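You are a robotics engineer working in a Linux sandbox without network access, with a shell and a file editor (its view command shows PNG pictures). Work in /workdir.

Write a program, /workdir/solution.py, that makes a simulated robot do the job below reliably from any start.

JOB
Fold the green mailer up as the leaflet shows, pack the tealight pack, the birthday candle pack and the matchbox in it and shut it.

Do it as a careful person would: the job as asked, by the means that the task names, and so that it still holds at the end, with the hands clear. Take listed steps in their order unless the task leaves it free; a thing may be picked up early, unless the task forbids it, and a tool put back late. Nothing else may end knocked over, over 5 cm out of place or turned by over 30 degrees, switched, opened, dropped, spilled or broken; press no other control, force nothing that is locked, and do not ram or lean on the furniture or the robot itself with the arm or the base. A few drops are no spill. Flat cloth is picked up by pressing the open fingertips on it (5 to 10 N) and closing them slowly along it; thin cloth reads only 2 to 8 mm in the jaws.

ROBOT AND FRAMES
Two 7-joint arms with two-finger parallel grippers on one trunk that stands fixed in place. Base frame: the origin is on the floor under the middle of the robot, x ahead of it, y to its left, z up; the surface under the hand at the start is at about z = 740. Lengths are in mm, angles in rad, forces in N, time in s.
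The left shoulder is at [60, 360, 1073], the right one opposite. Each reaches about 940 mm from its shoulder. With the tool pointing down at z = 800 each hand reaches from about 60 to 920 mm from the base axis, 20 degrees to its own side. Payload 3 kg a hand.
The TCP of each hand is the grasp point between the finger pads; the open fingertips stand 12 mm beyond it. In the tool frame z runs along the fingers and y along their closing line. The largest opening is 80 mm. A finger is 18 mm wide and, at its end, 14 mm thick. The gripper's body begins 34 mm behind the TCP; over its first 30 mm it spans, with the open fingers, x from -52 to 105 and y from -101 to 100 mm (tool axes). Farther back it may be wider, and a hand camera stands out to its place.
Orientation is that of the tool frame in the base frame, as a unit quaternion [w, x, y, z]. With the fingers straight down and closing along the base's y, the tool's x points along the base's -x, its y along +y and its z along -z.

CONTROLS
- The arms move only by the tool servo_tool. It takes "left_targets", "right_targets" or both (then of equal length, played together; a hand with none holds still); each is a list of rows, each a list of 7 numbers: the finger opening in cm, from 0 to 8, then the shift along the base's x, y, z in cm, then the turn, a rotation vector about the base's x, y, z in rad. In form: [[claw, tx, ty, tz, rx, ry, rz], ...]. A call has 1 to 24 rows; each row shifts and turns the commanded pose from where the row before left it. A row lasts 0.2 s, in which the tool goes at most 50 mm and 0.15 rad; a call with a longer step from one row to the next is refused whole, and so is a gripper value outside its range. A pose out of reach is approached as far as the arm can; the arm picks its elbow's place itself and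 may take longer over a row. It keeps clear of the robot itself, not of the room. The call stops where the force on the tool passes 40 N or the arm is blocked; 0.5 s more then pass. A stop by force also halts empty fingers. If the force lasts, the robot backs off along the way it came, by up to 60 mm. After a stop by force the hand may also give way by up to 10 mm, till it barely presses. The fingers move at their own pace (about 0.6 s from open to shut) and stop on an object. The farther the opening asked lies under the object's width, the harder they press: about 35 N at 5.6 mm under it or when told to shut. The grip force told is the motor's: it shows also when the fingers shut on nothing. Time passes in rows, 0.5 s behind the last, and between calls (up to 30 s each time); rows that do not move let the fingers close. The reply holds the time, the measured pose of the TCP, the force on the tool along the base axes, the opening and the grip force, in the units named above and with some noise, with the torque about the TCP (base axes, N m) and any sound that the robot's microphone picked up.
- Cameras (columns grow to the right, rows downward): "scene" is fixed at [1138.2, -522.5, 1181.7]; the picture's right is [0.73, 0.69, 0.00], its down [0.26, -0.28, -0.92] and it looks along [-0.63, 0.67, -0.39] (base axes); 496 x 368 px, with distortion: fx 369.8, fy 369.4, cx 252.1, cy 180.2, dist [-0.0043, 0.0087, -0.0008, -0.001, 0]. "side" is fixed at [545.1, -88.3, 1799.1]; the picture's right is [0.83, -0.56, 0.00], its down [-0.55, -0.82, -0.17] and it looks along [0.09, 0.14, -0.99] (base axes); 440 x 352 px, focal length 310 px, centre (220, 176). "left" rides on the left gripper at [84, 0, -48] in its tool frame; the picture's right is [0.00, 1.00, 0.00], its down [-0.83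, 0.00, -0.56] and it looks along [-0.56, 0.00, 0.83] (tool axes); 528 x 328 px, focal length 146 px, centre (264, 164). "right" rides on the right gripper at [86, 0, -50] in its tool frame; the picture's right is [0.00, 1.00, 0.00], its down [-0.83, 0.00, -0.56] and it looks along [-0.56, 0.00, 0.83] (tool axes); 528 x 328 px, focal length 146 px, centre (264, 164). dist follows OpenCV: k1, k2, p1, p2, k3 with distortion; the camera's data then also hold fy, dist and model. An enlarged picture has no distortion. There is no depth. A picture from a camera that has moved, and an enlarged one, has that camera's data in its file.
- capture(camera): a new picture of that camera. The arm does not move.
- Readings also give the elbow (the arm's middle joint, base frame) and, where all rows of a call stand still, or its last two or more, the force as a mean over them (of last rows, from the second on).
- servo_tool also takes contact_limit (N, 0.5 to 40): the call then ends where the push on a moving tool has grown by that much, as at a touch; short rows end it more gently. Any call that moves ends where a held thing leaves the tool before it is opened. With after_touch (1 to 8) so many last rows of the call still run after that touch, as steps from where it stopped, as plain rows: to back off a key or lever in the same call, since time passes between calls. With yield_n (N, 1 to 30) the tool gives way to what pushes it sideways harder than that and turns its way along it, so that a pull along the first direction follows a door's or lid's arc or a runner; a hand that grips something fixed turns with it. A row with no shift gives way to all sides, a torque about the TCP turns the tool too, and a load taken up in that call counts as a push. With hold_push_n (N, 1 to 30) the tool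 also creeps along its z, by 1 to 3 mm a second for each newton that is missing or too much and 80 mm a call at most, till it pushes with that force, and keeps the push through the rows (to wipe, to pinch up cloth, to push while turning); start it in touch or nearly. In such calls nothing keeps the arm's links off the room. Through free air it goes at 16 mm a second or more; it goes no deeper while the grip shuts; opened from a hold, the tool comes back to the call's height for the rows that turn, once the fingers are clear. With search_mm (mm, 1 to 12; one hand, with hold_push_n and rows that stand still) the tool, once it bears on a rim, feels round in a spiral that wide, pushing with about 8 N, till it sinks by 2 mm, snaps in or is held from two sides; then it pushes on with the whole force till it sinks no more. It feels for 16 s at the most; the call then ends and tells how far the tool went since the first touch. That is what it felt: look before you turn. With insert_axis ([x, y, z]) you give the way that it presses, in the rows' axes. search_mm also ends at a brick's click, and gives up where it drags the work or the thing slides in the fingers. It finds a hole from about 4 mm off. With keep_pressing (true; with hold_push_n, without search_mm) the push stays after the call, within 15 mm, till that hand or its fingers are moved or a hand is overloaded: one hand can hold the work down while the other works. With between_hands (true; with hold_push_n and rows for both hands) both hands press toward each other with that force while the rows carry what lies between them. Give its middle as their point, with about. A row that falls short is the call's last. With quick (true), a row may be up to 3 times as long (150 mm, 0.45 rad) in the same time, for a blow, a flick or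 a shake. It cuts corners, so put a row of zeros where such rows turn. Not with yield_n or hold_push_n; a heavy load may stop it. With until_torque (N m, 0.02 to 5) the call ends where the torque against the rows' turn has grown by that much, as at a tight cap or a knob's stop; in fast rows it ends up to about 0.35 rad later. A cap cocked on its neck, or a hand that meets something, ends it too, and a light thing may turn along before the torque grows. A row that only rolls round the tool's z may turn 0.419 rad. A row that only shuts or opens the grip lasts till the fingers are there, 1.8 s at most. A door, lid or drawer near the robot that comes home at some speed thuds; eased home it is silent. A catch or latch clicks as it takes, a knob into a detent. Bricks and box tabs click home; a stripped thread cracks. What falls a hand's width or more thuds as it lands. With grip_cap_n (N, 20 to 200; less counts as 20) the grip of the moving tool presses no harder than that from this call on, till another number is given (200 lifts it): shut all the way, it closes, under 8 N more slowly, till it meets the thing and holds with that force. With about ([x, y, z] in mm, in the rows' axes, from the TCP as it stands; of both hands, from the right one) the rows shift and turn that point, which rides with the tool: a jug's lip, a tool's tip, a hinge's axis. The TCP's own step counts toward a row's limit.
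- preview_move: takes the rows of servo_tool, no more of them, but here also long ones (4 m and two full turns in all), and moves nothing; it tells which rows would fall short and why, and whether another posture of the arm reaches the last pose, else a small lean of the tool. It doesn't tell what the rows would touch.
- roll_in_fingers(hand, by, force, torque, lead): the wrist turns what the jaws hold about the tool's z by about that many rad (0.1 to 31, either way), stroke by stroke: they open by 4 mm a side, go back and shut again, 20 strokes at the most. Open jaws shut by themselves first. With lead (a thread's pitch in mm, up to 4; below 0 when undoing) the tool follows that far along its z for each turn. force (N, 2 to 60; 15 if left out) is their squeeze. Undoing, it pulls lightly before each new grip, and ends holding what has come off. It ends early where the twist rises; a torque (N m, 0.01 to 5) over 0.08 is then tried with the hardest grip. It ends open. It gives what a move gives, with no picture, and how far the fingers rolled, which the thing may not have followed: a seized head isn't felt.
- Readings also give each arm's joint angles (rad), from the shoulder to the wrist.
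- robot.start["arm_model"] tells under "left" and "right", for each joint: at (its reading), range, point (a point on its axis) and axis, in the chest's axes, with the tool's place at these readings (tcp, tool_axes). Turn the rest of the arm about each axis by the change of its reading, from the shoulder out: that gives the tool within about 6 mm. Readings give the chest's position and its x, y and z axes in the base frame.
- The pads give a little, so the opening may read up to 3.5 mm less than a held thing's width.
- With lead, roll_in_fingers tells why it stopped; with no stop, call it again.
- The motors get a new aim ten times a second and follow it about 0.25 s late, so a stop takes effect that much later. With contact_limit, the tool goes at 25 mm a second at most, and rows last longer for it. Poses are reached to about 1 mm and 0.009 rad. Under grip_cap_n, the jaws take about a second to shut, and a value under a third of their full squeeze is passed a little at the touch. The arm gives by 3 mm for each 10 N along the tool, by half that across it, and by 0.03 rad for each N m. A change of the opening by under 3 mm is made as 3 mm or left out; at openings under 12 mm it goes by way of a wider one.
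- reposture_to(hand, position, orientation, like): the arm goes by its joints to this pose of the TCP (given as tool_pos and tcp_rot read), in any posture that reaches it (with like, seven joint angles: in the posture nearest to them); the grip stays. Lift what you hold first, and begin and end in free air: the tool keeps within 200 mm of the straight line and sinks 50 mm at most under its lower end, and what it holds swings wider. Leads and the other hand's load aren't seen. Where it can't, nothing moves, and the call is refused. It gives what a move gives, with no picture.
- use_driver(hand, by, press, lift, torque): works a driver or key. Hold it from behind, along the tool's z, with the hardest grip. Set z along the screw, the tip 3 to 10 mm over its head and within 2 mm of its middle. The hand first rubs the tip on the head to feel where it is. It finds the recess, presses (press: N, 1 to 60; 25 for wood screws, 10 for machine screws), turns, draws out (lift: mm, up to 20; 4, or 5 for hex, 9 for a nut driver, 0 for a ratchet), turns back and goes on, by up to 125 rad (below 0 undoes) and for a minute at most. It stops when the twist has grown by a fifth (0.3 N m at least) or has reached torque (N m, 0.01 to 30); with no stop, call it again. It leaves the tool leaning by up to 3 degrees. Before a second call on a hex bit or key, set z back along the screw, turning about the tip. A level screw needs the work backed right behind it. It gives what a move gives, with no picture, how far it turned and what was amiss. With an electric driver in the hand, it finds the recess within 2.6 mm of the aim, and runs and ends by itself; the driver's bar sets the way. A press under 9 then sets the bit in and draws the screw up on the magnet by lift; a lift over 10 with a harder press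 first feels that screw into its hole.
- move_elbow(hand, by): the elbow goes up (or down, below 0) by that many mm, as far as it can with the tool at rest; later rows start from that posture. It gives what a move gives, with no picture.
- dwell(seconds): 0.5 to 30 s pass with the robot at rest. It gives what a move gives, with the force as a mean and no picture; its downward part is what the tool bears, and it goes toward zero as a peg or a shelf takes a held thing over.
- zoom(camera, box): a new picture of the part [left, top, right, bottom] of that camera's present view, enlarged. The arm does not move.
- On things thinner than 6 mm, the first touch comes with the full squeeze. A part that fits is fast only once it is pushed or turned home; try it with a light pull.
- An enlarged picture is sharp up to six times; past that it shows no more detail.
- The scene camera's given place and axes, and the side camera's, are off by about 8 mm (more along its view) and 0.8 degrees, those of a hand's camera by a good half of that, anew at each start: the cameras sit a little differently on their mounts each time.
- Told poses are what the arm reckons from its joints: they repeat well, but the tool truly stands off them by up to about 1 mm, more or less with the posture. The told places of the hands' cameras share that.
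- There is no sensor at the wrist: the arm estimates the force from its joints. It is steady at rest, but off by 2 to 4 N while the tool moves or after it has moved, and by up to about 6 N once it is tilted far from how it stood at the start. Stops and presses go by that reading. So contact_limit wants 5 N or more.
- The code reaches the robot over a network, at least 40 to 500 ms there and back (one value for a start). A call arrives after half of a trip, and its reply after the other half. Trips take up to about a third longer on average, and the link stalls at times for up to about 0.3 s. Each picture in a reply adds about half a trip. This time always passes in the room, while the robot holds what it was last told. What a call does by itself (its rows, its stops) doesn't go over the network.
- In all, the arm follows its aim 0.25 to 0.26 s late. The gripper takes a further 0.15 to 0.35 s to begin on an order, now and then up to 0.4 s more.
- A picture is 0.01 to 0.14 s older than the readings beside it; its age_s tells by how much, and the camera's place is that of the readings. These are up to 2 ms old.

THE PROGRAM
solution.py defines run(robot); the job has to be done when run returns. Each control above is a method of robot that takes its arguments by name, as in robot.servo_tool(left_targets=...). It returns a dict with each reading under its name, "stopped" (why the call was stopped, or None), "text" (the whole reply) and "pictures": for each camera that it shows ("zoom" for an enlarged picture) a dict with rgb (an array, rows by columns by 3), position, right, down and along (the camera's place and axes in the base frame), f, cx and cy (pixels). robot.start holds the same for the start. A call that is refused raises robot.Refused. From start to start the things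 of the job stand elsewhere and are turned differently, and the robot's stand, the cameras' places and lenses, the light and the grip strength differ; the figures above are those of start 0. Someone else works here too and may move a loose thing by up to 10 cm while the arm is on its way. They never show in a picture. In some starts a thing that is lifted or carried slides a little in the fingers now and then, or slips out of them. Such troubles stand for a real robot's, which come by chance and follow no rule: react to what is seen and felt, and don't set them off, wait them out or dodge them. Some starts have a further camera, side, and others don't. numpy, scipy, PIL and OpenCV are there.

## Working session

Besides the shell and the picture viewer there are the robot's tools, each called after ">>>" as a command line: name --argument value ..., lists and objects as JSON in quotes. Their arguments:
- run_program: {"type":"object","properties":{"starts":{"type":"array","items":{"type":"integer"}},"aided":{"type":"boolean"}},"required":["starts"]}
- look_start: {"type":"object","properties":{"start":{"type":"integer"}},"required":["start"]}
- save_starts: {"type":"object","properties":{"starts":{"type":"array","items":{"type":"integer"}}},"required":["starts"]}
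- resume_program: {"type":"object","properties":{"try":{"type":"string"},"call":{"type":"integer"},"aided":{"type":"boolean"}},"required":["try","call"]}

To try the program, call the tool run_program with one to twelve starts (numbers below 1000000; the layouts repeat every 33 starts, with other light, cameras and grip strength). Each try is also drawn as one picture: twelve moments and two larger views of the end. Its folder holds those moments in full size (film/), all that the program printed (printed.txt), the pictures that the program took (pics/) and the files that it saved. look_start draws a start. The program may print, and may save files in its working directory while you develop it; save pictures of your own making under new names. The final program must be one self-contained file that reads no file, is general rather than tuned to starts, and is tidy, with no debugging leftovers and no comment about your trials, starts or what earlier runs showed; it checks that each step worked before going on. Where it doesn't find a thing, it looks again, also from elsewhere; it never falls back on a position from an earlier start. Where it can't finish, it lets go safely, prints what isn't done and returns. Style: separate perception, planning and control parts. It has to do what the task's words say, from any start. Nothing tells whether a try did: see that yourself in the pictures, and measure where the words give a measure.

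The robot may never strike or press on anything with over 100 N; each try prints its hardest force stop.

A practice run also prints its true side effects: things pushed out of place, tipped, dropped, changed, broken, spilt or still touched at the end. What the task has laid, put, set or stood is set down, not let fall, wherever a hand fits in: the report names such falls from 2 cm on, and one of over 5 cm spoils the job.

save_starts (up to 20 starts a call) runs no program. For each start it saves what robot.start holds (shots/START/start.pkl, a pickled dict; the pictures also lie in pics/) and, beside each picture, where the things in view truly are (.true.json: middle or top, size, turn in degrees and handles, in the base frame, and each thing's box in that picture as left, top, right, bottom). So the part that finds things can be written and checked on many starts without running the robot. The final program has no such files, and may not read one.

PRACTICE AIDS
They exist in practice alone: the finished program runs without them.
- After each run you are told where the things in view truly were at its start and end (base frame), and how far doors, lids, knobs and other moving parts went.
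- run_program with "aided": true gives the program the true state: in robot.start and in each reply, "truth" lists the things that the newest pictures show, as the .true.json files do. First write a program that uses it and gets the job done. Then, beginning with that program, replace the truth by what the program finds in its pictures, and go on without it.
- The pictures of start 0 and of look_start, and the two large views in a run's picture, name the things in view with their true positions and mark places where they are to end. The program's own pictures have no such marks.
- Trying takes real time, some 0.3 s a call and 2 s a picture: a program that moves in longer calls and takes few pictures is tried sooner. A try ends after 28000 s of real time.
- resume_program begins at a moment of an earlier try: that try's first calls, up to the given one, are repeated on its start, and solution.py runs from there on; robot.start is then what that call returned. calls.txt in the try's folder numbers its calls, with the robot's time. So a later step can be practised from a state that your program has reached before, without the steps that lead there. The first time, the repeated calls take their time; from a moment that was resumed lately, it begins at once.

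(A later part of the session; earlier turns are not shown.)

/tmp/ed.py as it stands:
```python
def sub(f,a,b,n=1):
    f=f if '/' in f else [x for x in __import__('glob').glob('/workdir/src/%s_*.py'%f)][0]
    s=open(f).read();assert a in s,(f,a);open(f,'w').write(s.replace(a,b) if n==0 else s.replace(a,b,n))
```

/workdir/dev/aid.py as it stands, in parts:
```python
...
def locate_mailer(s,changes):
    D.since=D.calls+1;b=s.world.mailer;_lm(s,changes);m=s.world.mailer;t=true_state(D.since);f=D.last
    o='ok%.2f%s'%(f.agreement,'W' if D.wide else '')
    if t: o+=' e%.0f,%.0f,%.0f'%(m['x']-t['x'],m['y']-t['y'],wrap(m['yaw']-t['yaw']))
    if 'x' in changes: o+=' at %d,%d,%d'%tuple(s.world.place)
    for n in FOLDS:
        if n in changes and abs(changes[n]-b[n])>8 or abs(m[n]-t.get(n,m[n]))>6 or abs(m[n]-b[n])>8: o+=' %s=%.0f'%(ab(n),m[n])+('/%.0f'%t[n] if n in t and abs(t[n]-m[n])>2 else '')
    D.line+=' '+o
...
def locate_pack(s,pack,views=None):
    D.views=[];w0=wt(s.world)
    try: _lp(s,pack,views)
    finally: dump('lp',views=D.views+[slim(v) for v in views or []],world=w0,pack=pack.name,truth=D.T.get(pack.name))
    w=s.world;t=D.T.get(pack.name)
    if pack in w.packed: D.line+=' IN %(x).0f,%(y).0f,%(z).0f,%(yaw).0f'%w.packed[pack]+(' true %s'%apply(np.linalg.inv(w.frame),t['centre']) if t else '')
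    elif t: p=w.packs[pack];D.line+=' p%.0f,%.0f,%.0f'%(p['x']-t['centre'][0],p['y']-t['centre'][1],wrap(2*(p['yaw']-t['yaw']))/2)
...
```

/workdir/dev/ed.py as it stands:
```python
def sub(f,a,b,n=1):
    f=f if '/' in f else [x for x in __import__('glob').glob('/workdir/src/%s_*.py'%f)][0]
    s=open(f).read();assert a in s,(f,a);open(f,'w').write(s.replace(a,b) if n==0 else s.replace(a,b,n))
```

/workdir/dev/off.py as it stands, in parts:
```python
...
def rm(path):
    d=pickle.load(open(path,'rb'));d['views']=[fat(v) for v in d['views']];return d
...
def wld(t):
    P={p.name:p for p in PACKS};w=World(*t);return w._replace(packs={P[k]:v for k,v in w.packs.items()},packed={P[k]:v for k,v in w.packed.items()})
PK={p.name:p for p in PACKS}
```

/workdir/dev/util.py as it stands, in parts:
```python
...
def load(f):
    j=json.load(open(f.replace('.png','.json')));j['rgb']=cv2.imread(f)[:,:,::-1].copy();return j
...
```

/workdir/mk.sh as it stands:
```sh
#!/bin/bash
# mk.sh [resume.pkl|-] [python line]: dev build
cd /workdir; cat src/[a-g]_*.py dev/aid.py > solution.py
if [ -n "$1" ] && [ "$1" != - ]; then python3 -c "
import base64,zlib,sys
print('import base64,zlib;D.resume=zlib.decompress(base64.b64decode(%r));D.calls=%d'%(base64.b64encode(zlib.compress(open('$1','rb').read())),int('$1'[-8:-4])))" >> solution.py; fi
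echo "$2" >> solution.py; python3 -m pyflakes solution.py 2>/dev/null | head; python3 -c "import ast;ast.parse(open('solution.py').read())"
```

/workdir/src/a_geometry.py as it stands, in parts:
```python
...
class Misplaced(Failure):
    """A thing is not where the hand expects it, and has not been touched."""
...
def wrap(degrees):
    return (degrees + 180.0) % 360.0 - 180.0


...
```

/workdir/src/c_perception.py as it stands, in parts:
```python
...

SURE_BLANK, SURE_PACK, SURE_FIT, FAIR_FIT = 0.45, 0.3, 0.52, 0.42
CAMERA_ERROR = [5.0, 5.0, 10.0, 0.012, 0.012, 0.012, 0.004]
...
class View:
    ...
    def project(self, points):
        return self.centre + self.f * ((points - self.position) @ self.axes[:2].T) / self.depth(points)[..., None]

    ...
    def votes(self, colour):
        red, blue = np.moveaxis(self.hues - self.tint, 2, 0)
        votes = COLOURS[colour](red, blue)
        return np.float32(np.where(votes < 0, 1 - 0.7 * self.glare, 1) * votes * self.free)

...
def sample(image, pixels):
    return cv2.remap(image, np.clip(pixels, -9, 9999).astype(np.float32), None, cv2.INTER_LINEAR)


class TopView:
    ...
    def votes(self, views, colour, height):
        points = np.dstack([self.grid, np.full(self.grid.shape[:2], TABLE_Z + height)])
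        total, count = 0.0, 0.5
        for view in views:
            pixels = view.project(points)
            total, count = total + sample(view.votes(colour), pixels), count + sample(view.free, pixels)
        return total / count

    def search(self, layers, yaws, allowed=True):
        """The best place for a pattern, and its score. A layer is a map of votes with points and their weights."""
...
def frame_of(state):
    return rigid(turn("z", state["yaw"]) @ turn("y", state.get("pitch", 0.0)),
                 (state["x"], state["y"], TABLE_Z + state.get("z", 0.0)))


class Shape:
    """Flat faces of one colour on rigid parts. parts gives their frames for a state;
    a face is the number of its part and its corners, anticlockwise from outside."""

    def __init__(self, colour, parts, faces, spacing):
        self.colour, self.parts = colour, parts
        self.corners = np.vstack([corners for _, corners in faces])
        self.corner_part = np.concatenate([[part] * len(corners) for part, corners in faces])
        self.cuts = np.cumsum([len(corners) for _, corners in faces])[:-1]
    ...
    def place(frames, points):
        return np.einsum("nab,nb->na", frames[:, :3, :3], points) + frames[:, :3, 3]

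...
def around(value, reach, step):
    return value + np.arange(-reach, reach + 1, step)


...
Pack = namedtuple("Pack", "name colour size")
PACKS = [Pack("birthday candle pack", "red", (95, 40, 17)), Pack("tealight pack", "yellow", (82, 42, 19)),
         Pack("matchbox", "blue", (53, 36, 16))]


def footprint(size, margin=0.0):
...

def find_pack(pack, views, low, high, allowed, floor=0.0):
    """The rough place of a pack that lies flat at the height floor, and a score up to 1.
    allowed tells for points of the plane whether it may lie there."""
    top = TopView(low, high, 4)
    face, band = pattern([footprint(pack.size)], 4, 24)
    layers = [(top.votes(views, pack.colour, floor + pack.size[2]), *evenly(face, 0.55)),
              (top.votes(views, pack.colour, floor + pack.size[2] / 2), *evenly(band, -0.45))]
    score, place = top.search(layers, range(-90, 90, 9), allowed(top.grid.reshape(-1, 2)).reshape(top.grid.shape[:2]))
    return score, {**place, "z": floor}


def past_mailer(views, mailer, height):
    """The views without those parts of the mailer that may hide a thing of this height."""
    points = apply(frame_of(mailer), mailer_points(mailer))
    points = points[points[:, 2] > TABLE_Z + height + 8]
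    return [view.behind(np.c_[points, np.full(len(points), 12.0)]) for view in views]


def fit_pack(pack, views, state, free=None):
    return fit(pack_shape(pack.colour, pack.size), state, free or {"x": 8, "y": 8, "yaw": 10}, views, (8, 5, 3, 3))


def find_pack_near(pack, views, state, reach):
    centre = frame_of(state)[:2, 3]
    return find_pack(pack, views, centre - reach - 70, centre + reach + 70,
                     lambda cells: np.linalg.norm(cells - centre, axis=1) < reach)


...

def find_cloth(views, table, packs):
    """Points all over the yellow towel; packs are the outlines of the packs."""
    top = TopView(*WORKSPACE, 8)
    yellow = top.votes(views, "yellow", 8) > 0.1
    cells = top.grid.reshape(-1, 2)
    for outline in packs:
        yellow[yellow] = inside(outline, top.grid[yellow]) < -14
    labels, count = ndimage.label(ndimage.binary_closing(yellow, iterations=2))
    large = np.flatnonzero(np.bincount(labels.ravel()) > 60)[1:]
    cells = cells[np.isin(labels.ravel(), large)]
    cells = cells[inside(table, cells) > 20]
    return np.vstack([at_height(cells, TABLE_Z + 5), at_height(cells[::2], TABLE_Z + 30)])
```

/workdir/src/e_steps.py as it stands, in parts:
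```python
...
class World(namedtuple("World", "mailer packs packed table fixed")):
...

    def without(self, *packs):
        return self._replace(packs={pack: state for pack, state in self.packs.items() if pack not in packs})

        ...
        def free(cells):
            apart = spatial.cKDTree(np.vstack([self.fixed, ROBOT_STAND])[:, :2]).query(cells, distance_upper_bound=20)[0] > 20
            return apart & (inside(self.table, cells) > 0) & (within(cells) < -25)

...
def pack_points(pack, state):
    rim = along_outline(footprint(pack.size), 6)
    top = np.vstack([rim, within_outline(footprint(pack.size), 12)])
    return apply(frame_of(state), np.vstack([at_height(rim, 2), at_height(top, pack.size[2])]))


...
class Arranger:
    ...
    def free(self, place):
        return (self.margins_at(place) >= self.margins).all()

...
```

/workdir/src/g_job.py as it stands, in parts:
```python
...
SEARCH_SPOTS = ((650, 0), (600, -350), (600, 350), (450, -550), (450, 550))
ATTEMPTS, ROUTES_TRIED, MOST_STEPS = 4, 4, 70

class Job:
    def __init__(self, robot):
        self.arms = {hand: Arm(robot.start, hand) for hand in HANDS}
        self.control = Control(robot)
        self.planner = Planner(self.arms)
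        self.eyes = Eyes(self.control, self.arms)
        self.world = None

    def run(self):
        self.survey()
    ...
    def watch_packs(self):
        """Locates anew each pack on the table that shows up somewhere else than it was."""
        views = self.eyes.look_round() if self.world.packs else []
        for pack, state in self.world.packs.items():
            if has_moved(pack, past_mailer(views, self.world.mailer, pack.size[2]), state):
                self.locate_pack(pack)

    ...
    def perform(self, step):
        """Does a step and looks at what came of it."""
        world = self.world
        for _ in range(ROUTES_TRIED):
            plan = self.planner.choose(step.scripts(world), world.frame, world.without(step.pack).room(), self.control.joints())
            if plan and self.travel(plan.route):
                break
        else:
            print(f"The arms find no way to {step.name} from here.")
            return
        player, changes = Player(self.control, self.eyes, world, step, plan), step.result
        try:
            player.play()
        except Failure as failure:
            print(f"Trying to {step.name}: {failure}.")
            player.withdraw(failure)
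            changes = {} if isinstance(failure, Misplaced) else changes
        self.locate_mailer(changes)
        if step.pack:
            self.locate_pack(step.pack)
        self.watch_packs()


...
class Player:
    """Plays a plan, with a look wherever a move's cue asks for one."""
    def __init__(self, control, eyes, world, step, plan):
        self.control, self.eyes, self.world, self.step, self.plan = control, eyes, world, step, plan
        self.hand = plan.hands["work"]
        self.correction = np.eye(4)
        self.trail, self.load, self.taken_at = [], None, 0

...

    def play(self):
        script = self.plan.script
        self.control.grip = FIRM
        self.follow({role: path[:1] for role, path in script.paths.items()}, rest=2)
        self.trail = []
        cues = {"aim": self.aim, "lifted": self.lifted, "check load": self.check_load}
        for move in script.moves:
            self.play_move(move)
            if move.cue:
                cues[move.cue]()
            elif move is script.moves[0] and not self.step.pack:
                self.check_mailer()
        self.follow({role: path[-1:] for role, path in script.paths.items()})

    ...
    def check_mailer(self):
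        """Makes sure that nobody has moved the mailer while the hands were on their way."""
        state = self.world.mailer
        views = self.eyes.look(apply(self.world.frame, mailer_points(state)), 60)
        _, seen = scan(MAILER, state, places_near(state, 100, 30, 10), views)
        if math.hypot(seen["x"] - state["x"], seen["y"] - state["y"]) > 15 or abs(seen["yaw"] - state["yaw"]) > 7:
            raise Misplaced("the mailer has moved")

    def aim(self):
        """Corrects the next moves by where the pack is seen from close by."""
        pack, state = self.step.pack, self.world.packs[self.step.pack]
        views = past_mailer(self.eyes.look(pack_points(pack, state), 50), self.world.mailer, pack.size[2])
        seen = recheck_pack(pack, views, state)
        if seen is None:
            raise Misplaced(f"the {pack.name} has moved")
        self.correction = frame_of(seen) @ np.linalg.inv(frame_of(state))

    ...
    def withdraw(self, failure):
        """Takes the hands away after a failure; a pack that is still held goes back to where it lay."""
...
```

>>> run_program --starts '[0,2,5,6]' --aided true

```text
start 0: the program ran to its end; ended at 1095 s after 775 calls; force stops 0; side effects: none; picture: runs/093_start0/film.png
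truly, at the start (base frame, mm): green mailer middle [518.0, 186.0, 741.0], turned -23.0 degrees; tealight pack middle [647.0, -114.0, 749.0], turned 82.0 degrees; green mailer inside top [519.0, 190.0, 743.0], turned -23.0 degrees; birthday candle pack middle [774.0, -51.0, 748.0], turned -132.0 degrees; matchbox middle [760.0, 27.0, 748.0], turned -127.0 degrees; green mailer back wall middle [553.0, 270.0, 741.0], turned to -0.0 degrees (shut 90.0, open 0.0); green mailer left back ear middle [450.0, 312.0, 741.0], turned to 0.0 degrees (shut 90.0, open 0.0); green mailer lid middle [588.0, 353.0, 741.0], turned to -0.0 degrees (shut 90.0, open 0.0); green mailer right back ear middle [655.0, 226.0, 741.0], turned to 0.0 degrees (shut 90.0, open 0.0); green mailer left outer wall middle [406.0, 233.0, 741.0], turned to -0.0 degrees (shut 90.0, open 0.0); green mailer left lid wing middle [495.0, 393.0, 741.0], turned to 0.0 degrees (shut 90.0, open 0.0); green mailer right outer wall middle [629.0, 139.0, 741.0], turned to -0.0 degrees (shut 90.0, open 0.0); green mailer right lid wing middle [681.0, 315.0, 741.0], turned to 0.0 degrees (shut 90.0, open 0.0); green mailer left wall top middle [373.0, 246.0, 741.0], turned to 0.0 degrees (shut 90.0, open 0.0); green mailer front wall middle [483.0, 102.0, 741.0], turned to 0.0 degrees (shut 90.0, open 0.0); green mailer right wall top middle [663.0, 125.0, 741.0], turned to 0.0 degrees (shut 90.0, open 0.0)
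truly, at the end (base frame, mm): green mailer middle [544.0, 63.0, 741.0], turned -90.0 degrees; tealight pack middle [559.0, 35.0, 752.0], turned 0.0 degrees; green mailer inside top [548.0, 63.0, 743.0], turned -90.0 degrees; birthday candle pack middle [553.0, 89.0, 751.0], turned 180.0 degrees; matchbox middle [573.0, 38.0, 770.0], turned -180.0 degrees; green mailer lid middle [544.0, 63.0, 804.0], turned to 91.0 degrees (shut 90.0, open 0.0); green mailer left wall top middle [544.0, 148.0, 807.0], turned to 88.3 degrees (shut 90.0, open 0.0); green mailer right wall top middle [544.0, -23.0, 807.0], turned to 87.5 degrees (shut 90.0, open 0.0); green mailer left lid wing middle [544.0, 140.0, 780.0], turned to 89.1 degrees (shut 90.0, open 0.0); green mailer tuck flap middle [490.0, 63.0, 773.0], turned to 94.5 degrees (shut 90.0, open 0.0); green mailer right lid wing middle [544.0, -15.0, 780.0], turned to 89.2 degrees (shut 90.0, open 0.0); green mailer front wall middle [484.0, 63.0, 774.0], turned to 89.4 degrees (shut 90.0, open 0.0); green mailer back wall middle [602.0, 63.0, 774.0], turned to 91.2 degrees (shut 90.0, open 0.0); green mailer left inner wall middle [544.0, 144.0, 775.0], turned to 91.1 degrees (shut 90.0, open 0.0); green mailer right inner wall middle [544.0, -19.0, 775.0], turned to 91.9 degrees (shut 90.0, open 0.0); green mailer left outer wall middle [544.0, 151.0, 774.0], turned to 89.6 degrees (shut 90.0, open 0.0)
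truly, parts that move: green mailer back wall turns from 90 (shut) to 0 (open) degrees: -0 at the start, -0 to 105.4 on the way, 91.2 at the end; green mailer left back ear turns from 90 (shut) to 0 (open) degrees: 0 at the start, -6.7 to 119.3 on the way, 89.5 at the end; green mailer lid turns from 90 (shut) to 0 (open) degrees: -0 at the start, -25.3 to 91.5 on the way, 91 at the end; green mailer right back ear turns from 90 (shut) to 0 (open) degrees: 0 at the start, -1.2 to 119.6 on the way, 89.5 at the end; green mailer left outer wall turns from 90 (shut) to 0 (open) degrees: -0 at the start, -0 to 90.4 on the way, 89.6 at the end; green mailer left lid wing turns from 90 (shut) to 0 (open) degrees: 0 at the start, 0 to 152 on the way, 89.1 at the end; green mailer right outer wall turns from 90 (shut) to 0 (open) degrees: -0 at the start, -1.6 to 90.4 on the way, 89.6 at the end; green mailer right lid wing turns from 90 (shut) to 0 (open) degrees: 0 at the start, 0 to 152 on the way, 89.2 at the end
survey p-1,2,-1 p-1,2,1 p-1,1,-1 e-0.2,0.4,0.1 ['scene', 'right', 'left', 'side']
#48 front r1.0 ok0.88 e-1,0,0 F=88 fe+=-1/-12 fe-=-8/-12
#85 >a wing r1.0 ok0.87 e-1,1,-0 at 534,149,-73 fe+=-0/-12
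#108 a wing l0.9 ok0.89 e-0,1,0 w-=61
#135 back l1.0 ok0.84 e-0,1,0 B=78 lid=-9 fe+=-1/-12 w-=49
#168 >backE+ r1.1 ok0.77 e-0,0,0 at 558,0,-98 B=70 fe+=0/-12
#188 backE+ r1.0 ok0.84 e-0,0,-0 fe+=-9/-12 be+=72/69
#214 frontE+ r1.0 ok0.83 e-1,1,-0 fe+=73/78
#239 raise+ r1.0 ok0.77 e-1,1,0 fe+=73/84 o+=48 t+=14/0 i+=18/36
#276 roll+ r1.0 ok0.72 e0,0,1 B=91 fe+=90 be+=90 o+=90 t+=90/88 i+=90
#320 backE- l1.0 ok0.82 e-1,1,0 be-=70 w-=72/75
#348 frontE- l1.0 ok0.76 e-1,1,-0 fe-=71
#376 raise- l1.0 ok0.63 e-0,0,0 fe-=71/86 be-=69/84 o-=46 t-=15/1 i-=16/37
#417 roll- l1.0 ok0.65 e-1,1,-0 fe-=90 be-=90 o-=90 t-=90 i-=90
#458 >pack tealight r1.1 ok0.73 e-0,1,-1 at 559,90,-74
#483 pack tealight r1.1 a[ 0. -0.] c[0. 0.] ok0.61 e-1,2,-1 IN 25,2,3,89 true [25.7  1.6 12. ]
#522 >pack candle r1.1 ok0.79 e-0,1,-0 at 509,118,-74
#543 >pack candle r1.1 ok0.75 e-0,1,-0 at 534,178,-74
#564 pack candle r1.1 a[ 1. -1.] c[0. 0.] ok0.62 e-1,1,0 IN -24,23,3,90 true [-22.2   1.8  11. ]
#605 >pack matchbox r1.1 ok0.75 e-0,1,-0 at 584,149,-50
#625 pack matchbox r1.0 a[-2.  0.] c[1. 1.] ok0.60 e-1,2,-0 IN 23,-0,20,87 true [24.3 -1.6 30. ]
#660 >wing+ r1.1 ok0.78 e0,1,-1 at 560,60,-86
#677 wing+ r1.0 ok0.61 e-1,1,-0 w+=88
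#701 wing- l1.0 ok0.70 e-0,2,-0 w-=90/88
#725 tuck flap l1.0 ok0.57 e-0,2,-0 lid=-9/-12 tuck=54
#747 shut lid l0.9 ok0.68 e-1,2,0 lid=88/91 tuck=93
The mailer is folded, packed and shut.

start 2: the program ran to its end; ended at 883 s after 674 calls; force stops 0; side effects: none; picture: runs/093_start2/film.png
truly, at the start (base frame, mm): green mailer middle [551.0, 177.0, 741.0], turned 125.0 degrees; tealight pack middle [676.0, -90.0, 749.0], turned 76.0 degrees; green mailer inside top [548.0, 175.0, 743.0], turned 125.0 degrees; birthday candle pack middle [767.0, -154.0, 748.0], turned -30.0 degrees; matchbox middle [852.0, 100.0, 748.0], turned 120.0 degrees; green mailer front wall middle [625.0, 230.0, 741.0], turned to 0.0 degrees (shut 90.0, open 0.0); green mailer right front ear middle [560.0, 320.0, 741.0], turned to -0.0 degrees (shut 90.0, open 0.0); green mailer right outer wall middle [481.0, 276.0, 741.0], turned to -0.0 degrees (shut 90.0, open 0.0); green mailer right wall top middle [460.0, 305.0, 741.0], turned to -0.0 degrees (shut 90.0, open 0.0); green mailer left lid wing middle [461.0, -11.0, 741.0], turned to 0.0 degrees (shut 90.0, open 0.0); green mailer left back ear middle [542.0, 34.0, 741.0], turned to 0.0 degrees (shut 90.0, open 0.0); green mailer left front ear middle [689.0, 139.0, 741.0], turned to -0.0 degrees (shut 90.0, open 0.0); green mailer left inner wall middle [662.0, 21.0, 741.0], turned to 0.0 degrees (shut 90.0, open 0.0); green mailer right inner wall middle [439.0, 334.0, 741.0], turned to 0.0 degrees (shut 90.0, open 0.0); green mailer back wall middle [476.0, 124.0, 741.0], turned to -0.0 degrees (shut 90.0, open 0.0); green mailer right back ear middle [413.0, 216.0, 741.0], turned to -0.0 degrees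 (shut 90.0, open 0.0)
truly, at the end (base frame, mm): green mailer middle [484.0, 149.0, 741.0], turned -74.0 degrees; tealight pack middle [490.0, 126.0, 752.0], turned 15.0 degrees; green mailer inside top [488.0, 150.0, 743.0], turned -74.0 degrees; birthday candle pack middle [481.0, 174.0, 751.0], turned -164.0 degrees; matchbox middle [852.0, 100.0, 748.0], turned 120.0 degrees; green mailer tuck flap middle [575.0, 175.0, 946.0], turned to -1.2 degrees (shut 90.0, open 0.0); green mailer right lid wing middle [583.0, 71.0, 863.0], turned to 0.8 degrees (shut 90.0, open 0.0); green mailer lid middle [555.0, 169.0, 862.0], turned to -13.0 degrees (shut 90.0, open 0.0); green mailer left lid wing middle [511.0, 240.0, 869.0], turned to 82.0 degrees (shut 90.0, open 0.0); green mailer back wall middle [541.0, 165.0, 774.0], turned to 89.2 degrees (shut 90.0, open 0.0); green mailer right wall top middle [508.0, 67.0, 807.0], turned to 84.8 degrees (shut 90.0, open 0.0); green mailer right outer wall middle [509.0, 63.0, 774.0], turned to 89.6 degrees (shut 90.0, open 0.0); green mailer left wall top middle [461.0, 231.0, 807.0], turned to 87.6 degrees (shut 90.0, open 0.0); green mailer left back ear middle [493.0, 240.0, 773.0], turned to 89.5 degrees (shut 90.0, open 0.0); mailer leaflet middle [1027.0, 366.0, 873.0], turned -46.0 degrees; green mailer left inner wall middle [462.0, 227.0, 775.0], turned to 91.7 degrees (shut 90.0, open 0.0)
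truly, parts that move: green mailer front wall turns from 90 (shut) to 0 (open) degrees: 0 at the start, 0 to 148.2 on the way, 89.6 at the end; green mailer right front ear turns from 90 (shut) to 0 (open) degrees: -0 at the start, -27.8 to 134 on the way, 89.5 at the end; green mailer right outer wall turns from 90 (shut) to 0 (open) degrees: -0 at the start, -0 to 90.4 on the way, 89.6 at the end; green mailer right wall top turns from 90 (shut) to 0 (open) degrees: -0 at the start, -0.5 to 88.9 on the way, 84.8 at the end; green mailer left lid wing turns from 90 (shut) to 0 (open) degrees: 0 at the start, 0 to 147.4 on the way, 82 at the end; green mailer left back ear turns from 90 (shut) to 0 (open) degrees: 0 at the start, -10.8 to 119 on the way, 89.5 at the end; green mailer left front ear turns from 90 (shut) to 0 (open) degrees: -0 at the start, -27.8 to 123.1 on the way, 89.5 at the end; green mailer left inner wall turns from 90 (shut) to 0 (open) degrees: 0 at the start, 0 to 128.3 on the way, 91.7 at the end
survey p-1,2,0 p-0,1,0 p-2,2,-0 e-0.9,0.7,0.2 ['scene', 'right', 'left', 'side']
#56 front l1.0 ok0.95 e-0,0,-0 F=87 fe+=-10 fe-=-9/-12
#94 >a wing l1.0 ok0.85 e-1,1,0 at 509,152,-97
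#120 a wing l1.0 ok0.91 e-0,1,0 w-=63
#149 back l1.0 ok0.87 e-0,0,0 B=78 lid=-8/-11 w-=46
#180 >backE+ r1.1 ok0.87 e-0,1,-0 at 559,90,-86
#199 backE+ r1.0 ok0.89 e-1,2,-0 be+=70
#226 frontE+ r1.1 ok0.85 e-1,1,0 fe+=75
#251 raise+ r1.0 ok0.72 e-0,0,-0 fe+=75/84 o+=49/47 t+=18/0 i+=12/36
#288 roll+ r1.0 ok0.77 e-1,1,-0 B=89 fe+=90 be+=90 o+=90 t+=90/88 i+=90
#331 backE- l1.0 ok0.82 e-1,2,-0 be-=68 w-=68/71
#360 frontE- l1.0 ok0.72 e-1,1,0 fe-=68/71
#389 raise- l1.0 ok0.72 e-1,1,0 fe-=68/86 be-=67/84 o-=47/44 t-=18/10 i-=15/30 w-=79
#426 roll- l1.0 ok0.70 e-1,2,-0 fe-=90 be-=90 o-=90 t-=90/88 i-=90
#468 pack candle r1.1 a[-1.  0.] c[5. 0.] ok0.65 e-2,1,-0 IN -25,5,3,91 true [-23.6   5.8  11. ]
#511 pack tealight r1.0 a[ 0. -0.] c[0. 0.] ok0.64 e-1,1,-0 IN 22,-6,20,90 true [24.7  0.7 12. ]
#552 >move matchbox r1.1 ok0.81 e1,0,0 at 484,149,-73
Trying to move the matchbox: the matchbox has moved.
#573 move matchbox l0.6 ok0.62 e-0,-2,1 p-2,2,0
Trying to move the matchbox: the matchbox has moved.
#600 move matchbox l0.6 ok0.63 e-0,-2,1 p-2,2,0
Trying to move the matchbox: the matchbox has moved.
#625 move matchbox l0.6 ok0.63 e-0,-2,1 p-2,2,0
Trying to move the matchbox: the matchbox has moved.
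#650 move matchbox l0.6 ok0.64 e-0,-2,1 p-2,2,0
Stopped: could not move the matchbox. Still to do: pack the matchbox, fold the wing+, fold the wing-, fold the tuck flap, shut the lid.

start 5: the program ran to its end; ended at 1347 s after 901 calls; force stops 0; side effects: none; picture: runs/093_start5/film.png
truly, at the start (base frame, mm): green mailer middle [492.0, -276.0, 741.0], turned -43.0 degrees; tealight pack middle [375.0, -638.0, 749.0], turned -75.0 degrees; green mailer inside top [495.0, -273.0, 743.0], turned -43.0 degrees; birthday candle pack middle [414.0, -515.0, 748.0], turned 151.0 degrees; matchbox middle [376.0, -435.0, 748.0], turned -15.0 degrees; green mailer front wall middle [431.0, -343.0, 741.0], turned to 0.0 degrees (shut 90.0, open 0.0); green mailer left front ear middle [350.0, -267.0, 741.0], turned to -0.0 degrees (shut 90.0, open 0.0); green mailer left lid wing middle [542.0, -73.0, 741.0], turned to 0.0 degrees (shut 90.0, open 0.0); green mailer left back ear middle [472.0, -134.0, 741.0], turned to 0.0 degrees (shut 90.0, open 0.0); green mailer right front ear middle [513.0, -417.0, 741.0], turned to -0.0 degrees (shut 90.0, open 0.0); green mailer left outer wall middle [403.0, -194.0, 741.0], turned to -0.0 degrees (shut 90.0, open 0.0); green mailer lid middle [615.0, -142.0, 741.0], turned to -0.0 degrees (shut 90.0, open 0.0); green mailer left inner wall middle [351.0, -145.0, 741.0], turned to 0.0 degrees (shut 90.0, open 0.0); green mailer left wall top middle [377.0, -169.0, 741.0], turned to 0.0 degrees (shut 90.0, open 0.0); green mailer back wall middle [555.0, -208.0, 741.0], turned to -0.0 degrees (shut 90.0, open 0.0); green mailer tuck flap middle [674.0, -79.0, 741.0], turned to -0.0 degrees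 (shut 90.0, open 0.0)
truly, at the end (base frame, mm): green mailer middle [568.0, -86.0, 741.0], turned -99.0 degrees; tealight pack middle [579.0, -113.0, 752.0], turned 171.0 degrees; green mailer inside top [572.0, -87.0, 743.0], turned -99.0 degrees; birthday candle pack middle [581.0, -62.0, 751.0], turned -9.0 degrees; matchbox middle [593.0, -115.0, 770.0], turned 171.0 degrees; green mailer lid middle [568.0, -86.0, 805.0], turned to 90.8 degrees (shut 90.0, open 0.0); green mailer right wall top middle [555.0, -170.0, 807.0], turned to 87.8 degrees (shut 90.0, open 0.0); green mailer left wall top middle [581.0, -2.0, 807.0], turned to 84.7 degrees (shut 90.0, open 0.0); green mailer right lid wing middle [557.0, -163.0, 780.0], turned to 89.1 degrees (shut 90.0, open 0.0); green mailer tuck flap middle [515.0, -78.0, 774.0], turned to 93.1 degrees (shut 90.0, open 0.0); green mailer front wall middle [509.0, -77.0, 774.0], turned to 89.3 degrees (shut 90.0, open 0.0); green mailer left lid wing middle [581.0, -10.0, 780.0], turned to 90.8 degrees (shut 90.0, open 0.0); green mailer back wall middle [626.0, -95.0, 774.0], turned to 91.1 degrees (shut 90.0, open 0.0); green mailer right inner wall middle [556.0, -166.0, 775.0], turned to 91.6 degrees (shut 90.0, open 0.0); green mailer left inner wall middle [581.0, -6.0, 775.0], turned to 94.6 degrees (shut 90.0, open 0.0); green mailer right outer wall middle [554.0, -173.0, 774.0], turned to 89.6 degrees (shut 90.0, open 0.0)
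truly, parts that move: green mailer front wall turns from 90 (shut) to 0 (open) degrees: 0 at the start, 0 to 147.6 on the way, 89.3 at the end; green mailer left front ear turns from 90 (shut) to 0 (open) degrees: -0 at the start, -26.3 to 133.2 on the way, 89.5 at the end; green mailer left lid wing turns from 90 (shut) to 0 (open) degrees: 0 at the start, 0 to 154.6 on the way, 90.8 at the end; green mailer left back ear turns from 90 (shut) to 0 (open) degrees: 0 at the start, -1.2 to 119.9 on the way, 89.5 at the end; green mailer right front ear turns from 90 (shut) to 0 (open) degrees: -0 at the start, -26.3 to 126 on the way, 89.5 at the end; green mailer left outer wall turns from 90 (shut) to 0 (open) degrees: -0 at the start, -3.8 to 90.5 on the way, 89.6 at the end; green mailer lid turns from 90 (shut) to 0 (open) degrees: -0 at the start, -18.8 to 91.5 on the way, 90.8 at the end; green mailer left inner wall turns from 90 (shut) to 0 (open) degrees: 0 at the start, 0 to 132.3 on the way, 94.6 at the end
survey p-0,1,0 p-1,1,0 p0,1,0 e-0.6,-0.3,-0.0 ['scene', 'right', 'left', 'side']
#50 >front r1.1 ok0.92W e-1,-1,0 at 506,-144,-57
  MOVED mailer leaflet #29-106 [ 8. -2.  0.]
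#77 front r0.6 ok0.97 e-1,-1,0 F=11
#114 front r0.8 ok0.93 e-1,-1,0 F=86 fe+=-9/-11 fe-=-8/-11
#150 >a wing r1.1 ok0.85 e-0,-0,0 at 460,-119,-85
#173 a wing r1.0 ok0.94 e0,-0,-0 w+=63
#200 back r0.7 ok0.91 e-0,-1,-0 B=76 lid=-5 w+=47
#233 >backE- r1.1 ok0.73 e-0,-0,-0 at 559,-59,-98
#256 backE- l1.0 ok0.92 e-1,-1,-0 be-=71
#282 frontE- l1.1 ok0.89 e0,-1,-0 fe-=73/77
#306 raise- l0.8 ok0.73 e0,-0,0 fe-=73/83 o-=50/46 t-=13/-0 i-=15/36
#343 roll- l1.0 ok0.78 e0,-0,-0 B=77 w+=53 fe-=73/82 be-=71/76 o-=48/51 t-=70/41 i-=21/72 p-1,2,-1
#391 roll- l1.0 ok0.75 e0,-0,-0 B=77 fe-=73/82 be-=71/76 o-=48/51 t-=69/41 i-=33/72 p-1,3,-1
#437 roll- l1.0 ok0.77 e0,-0,-0 B=77 fe-=73/81 be-=71/76 o-=48/51 t-=66/41 i-=38/72 p-1,3,-1
#483 roll- l1.0 ok0.69 e-2,-1,0 B=91 fe-=90 be-=90 o-=90 t-=90 i-=90 p-1,3,-1
#529 backE+ r1.0 ok0.81 e0,0,-0 be+=63/67 w+=69/76
#557 frontE+ r1.0 ok0.79 e0,-0,-1 fe+=70/73
#586 raise+ r1.0 ok0.60 e0,0,-1 fe+=70/86 be+=63/83 o+=46/43 t+=30/17 i+=6/27 w+=72/80
#622 roll+ r1.0 ok0.68 e-1,-1,-0 fe+=90 be+=90 o+=90 t+=90/88 i+=90 w+=74/83
#666 pack candle r1.0 a[-1. -1.] c[ 0. -0.] ok0.61 e-1,-0,-0 w+=83 IN -22,-1,3,90 true [-23.1   2.5  11. ]
#711 pack tealight r1.0 a[-0.  0.] c[0. 0.] ok0.55 e-0,-0,-1 IN 23,-3,3,90 true [21.4 -2.2 12. ]
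#754 pack matchbox r1.0 a[-0. -1.] c[-2.  0.] ok0.58 e-0,0,-0 IN 24,-5,22,89 true [23.  -3.9 30. ]
#795 wing+ r1.0 ok0.63 e-0,-2,-0 w+=88
#820 wing- l1.0 ok0.53 e-0,0,-0 w-=92
#842 tuck flap r1.0 ok0.55W e-1,-2,0 lid=-4/-8 tuck=54
#872 shut lid r0.9 ok0.68 e-1,0,0 lid=85/91 tuck=92
The mailer is folded, packed and shut.

start 6: the program ran to its end; ended at 1273 s after 739 calls; force stops 1, the hardest at 40 N; side effects: none; picture: runs/093_start6/film.png
truly, at the start (base frame, mm): green mailer middle [420.0, -220.0, 741.0], turned -75.0 degrees; tealight pack middle [364.0, -437.0, 749.0], turned -87.0 degrees; green mailer inside top [424.0, -219.0, 743.0], turned -75.0 degrees; birthday candle pack middle [401.0, -577.0, 748.0], turned -57.0 degrees; matchbox middle [500.0, -509.0, 748.0], turned -112.0 degrees; green mailer left back ear middle [478.0, -89.0, 741.0], turned to 0.0 degrees (shut 90.0, open 0.0); green mailer left lid wing middle [569.0, -75.0, 741.0], turned to 0.0 degrees (shut 90.0, open 0.0); green mailer left wall top middle [379.0, -68.0, 741.0], turned to 0.0 degrees (shut 90.0, open 0.0); green mailer left outer wall middle [389.0, -103.0, 741.0], turned to -0.0 degrees (shut 90.0, open 0.0); green mailer left inner wall middle [370.0, -34.0, 741.0], turned to 0.0 degrees (shut 90.0, open 0.0); green mailer back wall middle [508.0, -196.0, 741.0], turned to -0.0 degrees (shut 90.0, open 0.0); green mailer right inner wall middle [470.0, -405.0, 741.0], turned to 0.0 degrees (shut 90.0, open 0.0); green mailer lid middle [595.0, -173.0, 741.0], turned to -0.0 degrees (shut 90.0, open 0.0); green mailer right wall top middle [461.0, -371.0, 741.0], turned to 0.0 degrees (shut 90.0, open 0.0); green mailer right front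 ear middle [362.0, -351.0, 741.0], turned to -0.0 degrees (shut 90.0, open 0.0); green mailer left front ear middle [304.0, -136.0, 741.0], turned to -0.0 degrees (shut 90.0, open 0.0)
truly, at the end (base frame, mm): green mailer middle [589.0, -55.0, 741.0], turned -105.0 degrees; tealight pack middle [596.0, -85.0, 752.0], turned -16.0 degrees; green mailer inside top [593.0, -56.0, 743.0], turned -105.0 degrees; birthday candle pack middle [605.0, -31.0, 751.0], turned 165.0 degrees; matchbox middle [598.0, -85.0, 770.0], turned -14.0 degrees; green mailer right wall top middle [567.0, -137.0, 807.0], turned to 88.2 degrees (shut 90.0, open 0.0); green mailer front wall middle [532.0, -39.0, 774.0], turned to 89.3 degrees (shut 90.0, open 0.0); green mailer lid middle [589.0, -55.0, 804.0], turned to 91.1 degrees (shut 90.0, open 0.0); green mailer tuck flap middle [537.0, -41.0, 773.0], turned to 93.8 degrees (shut 90.0, open 0.0); green mailer right lid wing middle [569.0, -130.0, 780.0], turned to 89.1 degrees (shut 90.0, open 0.0); green mailer right inner wall middle [568.0, -133.0, 775.0], turned to 91.1 degrees (shut 90.0, open 0.0); green mailer left wall top middle [611.0, 27.0, 807.0], turned to 84.4 degrees (shut 90.0, open 0.0); green mailer right outer wall middle [566.0, -140.0, 774.0], turned to 89.6 degrees (shut 90.0, open 0.0); green mailer left lid wing middle [610.0, 20.0, 780.0], turned to 89.1 degrees (shut 90.0, open 0.0); green mailer left inner wall middle [610.0, 24.0, 775.0], turned to 94.9 degrees (shut 90.0, open 0.0); green mailer left outer wall middle [612.0, 30.0, 774.0], turned to 89.6 degrees (shut 90.0, open 0.0)
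truly, parts that move: green mailer left back ear turns from 90 (shut) to 0 (open) degrees: 0 at the start, -1.2 to 120 on the way, 89.5 at the end; green mailer left lid wing turns from 90 (shut) to 0 (open) degrees: 0 at the start, 0 to 151.4 on the way, 89.1 at the end; green mailer left wall top turns from 90 (shut) to 0 (open) degrees: 0 at the start, -0.9 to 90.7 on the way, 84.4 at the end; green mailer left outer wall turns from 90 (shut) to 0 (open) degrees: -0 at the start, -2.1 to 90.4 on the way, 89.6 at the end; green mailer left inner wall turns from 90 (shut) to 0 (open) degrees: 0 at the start, 0 to 131.2 on the way, 94.9 at the end; green mailer back wall turns from 90 (shut) to 0 (open) degrees: -0 at the start, -0 to 104.7 on the way, 91.2 at the end; green mailer right inner wall turns from 90 (shut) to 0 (open) degrees: 0 at the start, 0 to 110.2 on the way, 91.1 at the end; green mailer lid turns from 90 (shut) to 0 (open) degrees: -0 at the start, -25.2 to 91.5 on the way, 91.1 at the end
survey p1,2,0 p0,1,-0 p-0,3,0 e0.5,1.2,-0.1 ['scene', 'right', 'left', 'side']
  STOP #68 stopped in row 9 (right hand): the force on the tool passed its limit at 40 N (the readings are from
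Trying to slide the mailer to stand the front wall up: a move was stopped: stopped in row 4 (right hand): the force on the tool changed by as much as was asked; the commanded pose now lies on the row's line, as far along as the tool got.
#58 >front r1.1 ok0.92 e1,1,0 at 428,-185,-76
  REFUSED #83 reposture_to was refused: it found no way there; nothing moved
  REFUSED #84 reposture_to was refused: it found no way there; nothing moved
  REFUSED #85 reposture_to was refused: it found no way there; nothing moved
#80 front l0.8 ok0.86 e0,1,-0 F=87 fe+=-1/-11 fe-=-2/-11
#128 a wing r1.0 ok0.89 e1,1,-0 w+=65
#157 back r1.0 ok0.83 e0,1,-0 B=79 lid=-9 fe+=-1/-11 w+=47 fe-=-3/-11
#189 >backE- l1.0 ok0.72 e1,-0,-0 at 560,-62,-97 fe+=-3/-11 fe-=-2/-11
#214 backE- l1.0 ok0.86 e0,0,-0 fe-=-0/-12 be-=66/68
#239 frontE- l1.1 ok0.86 e1,0,0 fe-=72/76
#263 raise- l0.8 ok0.70 e1,1,0 fe-=72/83 o-=48 t-=15/-0 i-=18/37
#301 roll- l1.0 ok0.66 e6,1,-2 B=93/90 fe-=90 be-=90 o-=90 t-=90 i-=90
#342 backE+ r1.0 ok0.75 e1,1,-1 be+=61/64 w+=57/62
#371 frontE+ r1.0 ok0.71 e4,1,-2 fe+=69/74 w-=6/0
#400 raise+ r1.0 ok0.62 e5,0,-1 be+=60/66 o+=4 t+=36/7 i+=8/42 w+=69/75
#436 raise+ r1.0 ok0.56 e4,0,-2 fe+=69/85 be+=60/82 o+=43 t+=33/22 i+=4/23
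#471 roll+ r1.0 ok0.57 e7,-1,-1 fe+=90 be+=90 o+=90 t+=90 i+=90 w+=71/80
#511 pack candle r1.0 a[0. 0.] c[ 3. -1.] ok0.58 e-1,0,-0 IN -25,13,3,90 true [-24.2  10.2  11. ]
#553 pack tealight r1.0 a[0. 0.] c[0. 0.] ok0.56 e-1,0,-0 IN 23,6,3,90 true [24.7  4.8 12. ]
#594 pack matchbox r1.0 a[-2.  3.] c[-1.  0.] ok0.56 e-1,-0,-0 IN 23,0,22,91 true [24.3 -1.4 30. ]
#630 wing+ r1.0 ok0.73 e-1,0,-0 w+=87
#654 wing- l0.5 ok0.66 e0,0,-0 w-=89
#676 tuck flap r1.0 ok0.55W e-1,-0,-0 lid=-13 tuck=54
#702 shut lid r0.9 ok0.66W e-2,-3,-0 lid=99/91 tuck=90/94 w-=83/89
The mailer is folded, packed and shut.
```

```bash
cd /workdir && cat dev/aa.py && ls runs/093_start2 | grep -E '^aa' && cat > /tmp/t.py <<'E'
exec(open('/workdir/dev/off.py').read())
f=sorted(glob.glob('/workdir/runs/093_start2/aa_*'))[2]
d=pickle.load(open(f,'rb'));w=wld(d['world']);pack=PK[d['pack']];st=w.packs[pack]
vs=rm(f)['views'];vs=past_mailer(vs,w.mailer,pack.size[2])
print([find_pack_near(pack,vs,st,r) for r in(12,70)],st)
top=pack_points(pack,st)
for v in vs:
    px=v.project(top)[None];print(v.camera,'free %.2f vote %.2f'%(sample(v.free,px).mean(),sample(v.votes(pack.colour),px).mean()))
ims=[cv2.resize(np.uint8(v.rgb*(0.45+0.55*v.free[...,None])),(300,220)) for v in vs]
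cv2.imwrite('/tmp/m.png',np.hstack(ims)[...,::-1])
E
OMP_NUM_THREADS=1 python3 /tmp/t.py
```

```text
exec(open('/workdir/dev/off.py').read())
import sys
d=rm(sorted(glob.glob('/workdir/runs/%s/aa_*.pkl'%sys.argv[1]))[int(sys.argv[2])]);w=wld(d['world']);pack=PK[d['pack']];state=w.packs[pack];V=past_mailer(d['views'],w.mailer,pack.size[2])
centre=frame_of(state)[:2,3]
score,seen=find_pack(pack,V,centre-90,centre+90,lambda cells: np.linalg.norm(cells-centre,axis=1)<14);R=lambda s:{k:round(float(v),1) for k,v in s.items()};print(R(state),score,R(seen))
f=fit_pack(pack,V,{**seen, "yaw": state["yaw"] + wrap(2 * (seen["yaw"] - state["yaw"])) / 2});print(R(f.state),R(f.spread),f[2:],d['truth']['centre'])
sheet(V,state,pack_shape(pack.colour,pack.size),w=380)
aa_0478.pkl
aa_0519.pkl
aa_0583.pkl
aa_0608.pkl
aa_0633.pkl
aa_0657.pkl
[(0.30057206749916077, {'x': np.float64(844.2334650893297), 'y': np.float64(91.80564630764725), 'yaw': -36.0, 'z': 0.0}), (0.3000745475292206, {'x': np.float64(846.2334650893297), 'y': np.float64(89.80564630764725), 'yaw': -27.0, 'z': 0.0})] {'x': np.float64(850.2334650893297), 'y': np.float64(101.80564630764725), 'yaw': np.float64(-60.12301086572086), 'z': 0.0}
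scene free 0.92 vote 0.40
right free 0.66 vote -0.28
left free 0.93 vote -0.20
```

View /tmp/m.png

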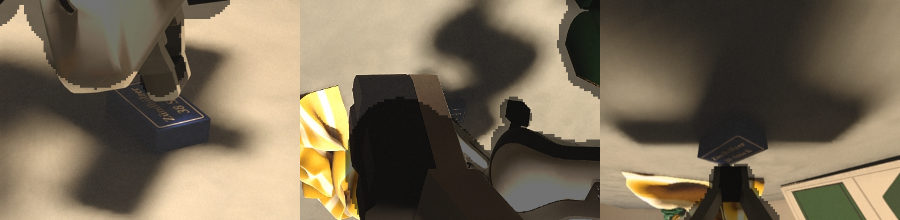

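```bash
cd /workdir && python3 - <<'E'
exec(open('/workdir/dev/ed.py').read())
s=open('/workdir/src/c_perception.py').read();a=s.index('def find_pack_near');b=s.index('def find_cloth')
s=s[:a]+'''def pack_scores(pack, views, state, reach):
    """How well a pack shows where it is thought to lie, and how well at best within reach of there."""
    def best(radius, yaws):
        return find_pack(pack, views, centre - radius - 70, centre + radius + 70,
                         lambda cells: np.linalg.norm(cells - centre, axis=1) < radius, yaws=yaws)[0]

    centre = frame_of(state)[:2, 3]
    return best(7, around(state["yaw"], 6, 6)), best(reach, ALL_YAWS)


def has_moved(pack, views, state):
    there, elsewhere = pack_scores(pack, views, state, 120)
    return elsewhere > max(there + 0.1, SURE_PACK)


def recheck_pack(pack, views, state):
    """A pack's state on the table, refined from close by; None where it has left that place."""
    there, elsewhere = pack_scores(pack, views, state, 70)
    if there < 0.03 or elsewhere > max(there + 0.14, SURE_PACK):
        return None
    found = fit_pack(pack, views, state)
    return found.state if found.agreement > FAIR_FIT else state


'''+s[b:];open('/workdir/src/c_perception.py','w').write(s)
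sub('c','def find_pack(pack, views, low, high, allowed, floor=0.0):','def find_pack(pack, views, low, high, allowed, floor=0.0, yaws=ALL_YAWS):')
sub('c','top.search(layers, range(-90, 90, 9), allowed','top.search(layers, yaws, allowed')
sub('c','''Pack("matchbox", "blue", (53, 36, 16))]
''','''Pack("matchbox", "blue", (53, 36, 16))]
ALL_YAWS = range(-90, 90, 9)
''')
E
cat > dev/aall.py <<'E'
exec(open('/workdir/dev/off.py').read())
import sys
for a in sys.argv[1:]:
  for f in sorted(glob.glob('/workdir/runs/%s/aa_*'%a)):
    d=rm(f);w=wld(d['world']);pack=PK[d['pack']];st=w.packs[pack];vs=past_mailer(d['views'],w.mailer,pack.size[2]);t=d['truth']
    s=recheck_pack(pack,vs,st);E=lambda s:'%.0f,%.0f,%.0f'%(s['x']-t['centre'][0],s['y']-t['centre'][1],wrap(2*(s['yaw']-t['yaw']))/2)
    print(f[14:-4].replace('start',''),pack.colour[0],'%.2f %.2f'%pack_scores(pack,vs,st,70),E(st),'->',s and E(s))
E
OMP_NUM_THREADS=1 python3 dev/aall.py '089*' '093*'
```

```text
089_1/aa_0458 y 0.63 0.64 -2,1,0 -> 0,-2,-0
089_1/aa_0520 r 0.62 0.62 -1,1,1 -> 1,0,0
089_1/aa_0562 b 0.36 0.37 -4,3,-1 -> -3,6,-0
089_1/aa_0591 b 0.38 0.40 -4,2,-1 -> -2,2,-7
093_0/aa_0490 y 0.45 0.47 -1,2,1 -> -1,2,1
093_0/aa_0571 r 0.58 0.57 -1,2,-1 -> -0,1,0
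093_0/aa_0632 b 0.32 0.31 -1,1,-1 -> -3,2,5
093_2/aa_0478 r 0.56 0.56 -1,2,0 -> -2,2,0
093_2/aa_0519 y 0.37 0.37 -0,1,0 -> -0,1,0
093_2/aa_0583 b 0.26 0.30 -2,2,-0 -> -2,2,-0
093_2/aa_0608 b 0.28 0.30 -2,2,0 -> -2,2,0
093_2/aa_0633 b 0.27 0.31 -2,2,0 -> -2,2,0
093_2/aa_0657 b 0.27 0.31 -2,2,0 -> -2,2,0
093_5/aa_0676 r 0.57 0.57 -0,1,0 -> -1,0,-0
093_5/aa_0719 y 0.57 0.58 -1,3,-1 -> -1,3,-1
093_5/aa_0765 b 0.27 0.32 0,1,0 -> 0,-1,1
093_6/aa_0519 r 0.66 0.65 1,2,0 -> 1,2,0
093_6/aa_0561 y 0.24 0.21 0,1,-0 -> 0,1,-0
093_6/aa_0601 b 0.30 0.32 -0,3,0 -> -2,4,-6
```

```bash
cd /workdir && python3 - <<'E'
exec(open('/workdir/dev/ed.py').read())
sub('c','''    return found.state if found.agreement > FAIR_FIT else state
''','''    return found.state if there > CLEAR_PACK and found.agreement > FAIR_FIT else state
''')
sub('c','SURE_BLANK, SURE_PACK, SURE_FIT, FAIR_FIT = 0.45, 0.3, 0.52, 0.42','SURE_BLANK, SURE_PACK, CLEAR_PACK, SURE_FIT, FAIR_FIT = 0.45, 0.3, 0.45, 0.52, 0.42')
sub('g','''        self.world = None

''','''        self.world, self.false_alarm = None, False

''')
sub('g','''        player, changes = Player(self.control, self.eyes, world, step, plan), step.result
        try:
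            player.play()
        except Failure as failure:
            print(f"Trying to {step.name}: {failure}.")
            player.withdraw(failure)
            changes = {} if isinstance(failure, Misplaced) else changes
        self.locate_mailer(changes)
        if step.pack:
            self.locate_pack(step.pack)
        self.watch_packs()
''','''        player, alarm = Player(self.control, self.eyes, world, step, plan), False
        try:
            player.play(wary=not self.false_alarm)
        except Failure as failure:
            print(f"Trying to {step.name}: {failure}.")
            player.withdraw(failure)
            alarm = isinstance(failure, Misplaced)
        self.locate_mailer({} if alarm else step.result)
        if step.pack:
            self.locate_pack(step.pack)
        self.watch_packs()
        self.false_alarm = alarm and self.world.lies_as_in(world)
''')
sub('g','''    def play(self):
        script = self.plan.script
''','''    def play(self, wary):
        script, self.wary = self.plan.script, wary
''')
sub('g','self.trail, self.load, self.taken_at = [], None, 0','self.trail, self.load, self.taken_at, self.wary = [], None, 0, True')
sub('g','''        if math.hypot(seen["x"] - state["x"], seen["y"] - state["y"]) > 15 or abs(seen["yaw"] - state["yaw"]) > 7:
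''','''        if self.wary and not same_place(seen, state, 15, 7):
''')
sub('g','''        if seen is None:
            raise Misplaced(f"the {pack.name} has moved")
        self.correction = frame_of(seen) @''','''        if seen is None and self.wary:
            raise Misplaced(f"the {pack.name} has moved")
        self.correction = frame_of(seen or state) @''')
sub('c','''class Shape:''','''def same_place(a, b, shift, angle):
    return math.hypot(a["x"] - b["x"], a["y"] - b["y"]) < shift and abs(wrap(a["yaw"] - b["yaw"])) < angle


class Shape:''')
sub('src/e_steps.py','''    def without(self, *packs):''','''    def lies_as_in(self, other):
        """Whether the mailer and the packs on the table lie as they do in another world."""
        return same_place(self.mailer, other.mailer, 6, 3) and all(
            pack in other.packs and same_place(state, other.packs[pack], 7, 360) for pack, state in self.packs.items())

    def without(self, *packs):''')
sub('g','ATTEMPTS, ROUTES_TRIED, MOST_STEPS = 4, 4, 70','ATTEMPTS, ROUTES_TRIED, MOST_STEPS = 6, 4, 80')
E
./mk.sh runs/093_start5/w_0343.pkl "D.peek=['roll'];D.stop='roll'"
```

```text
(no output)
```

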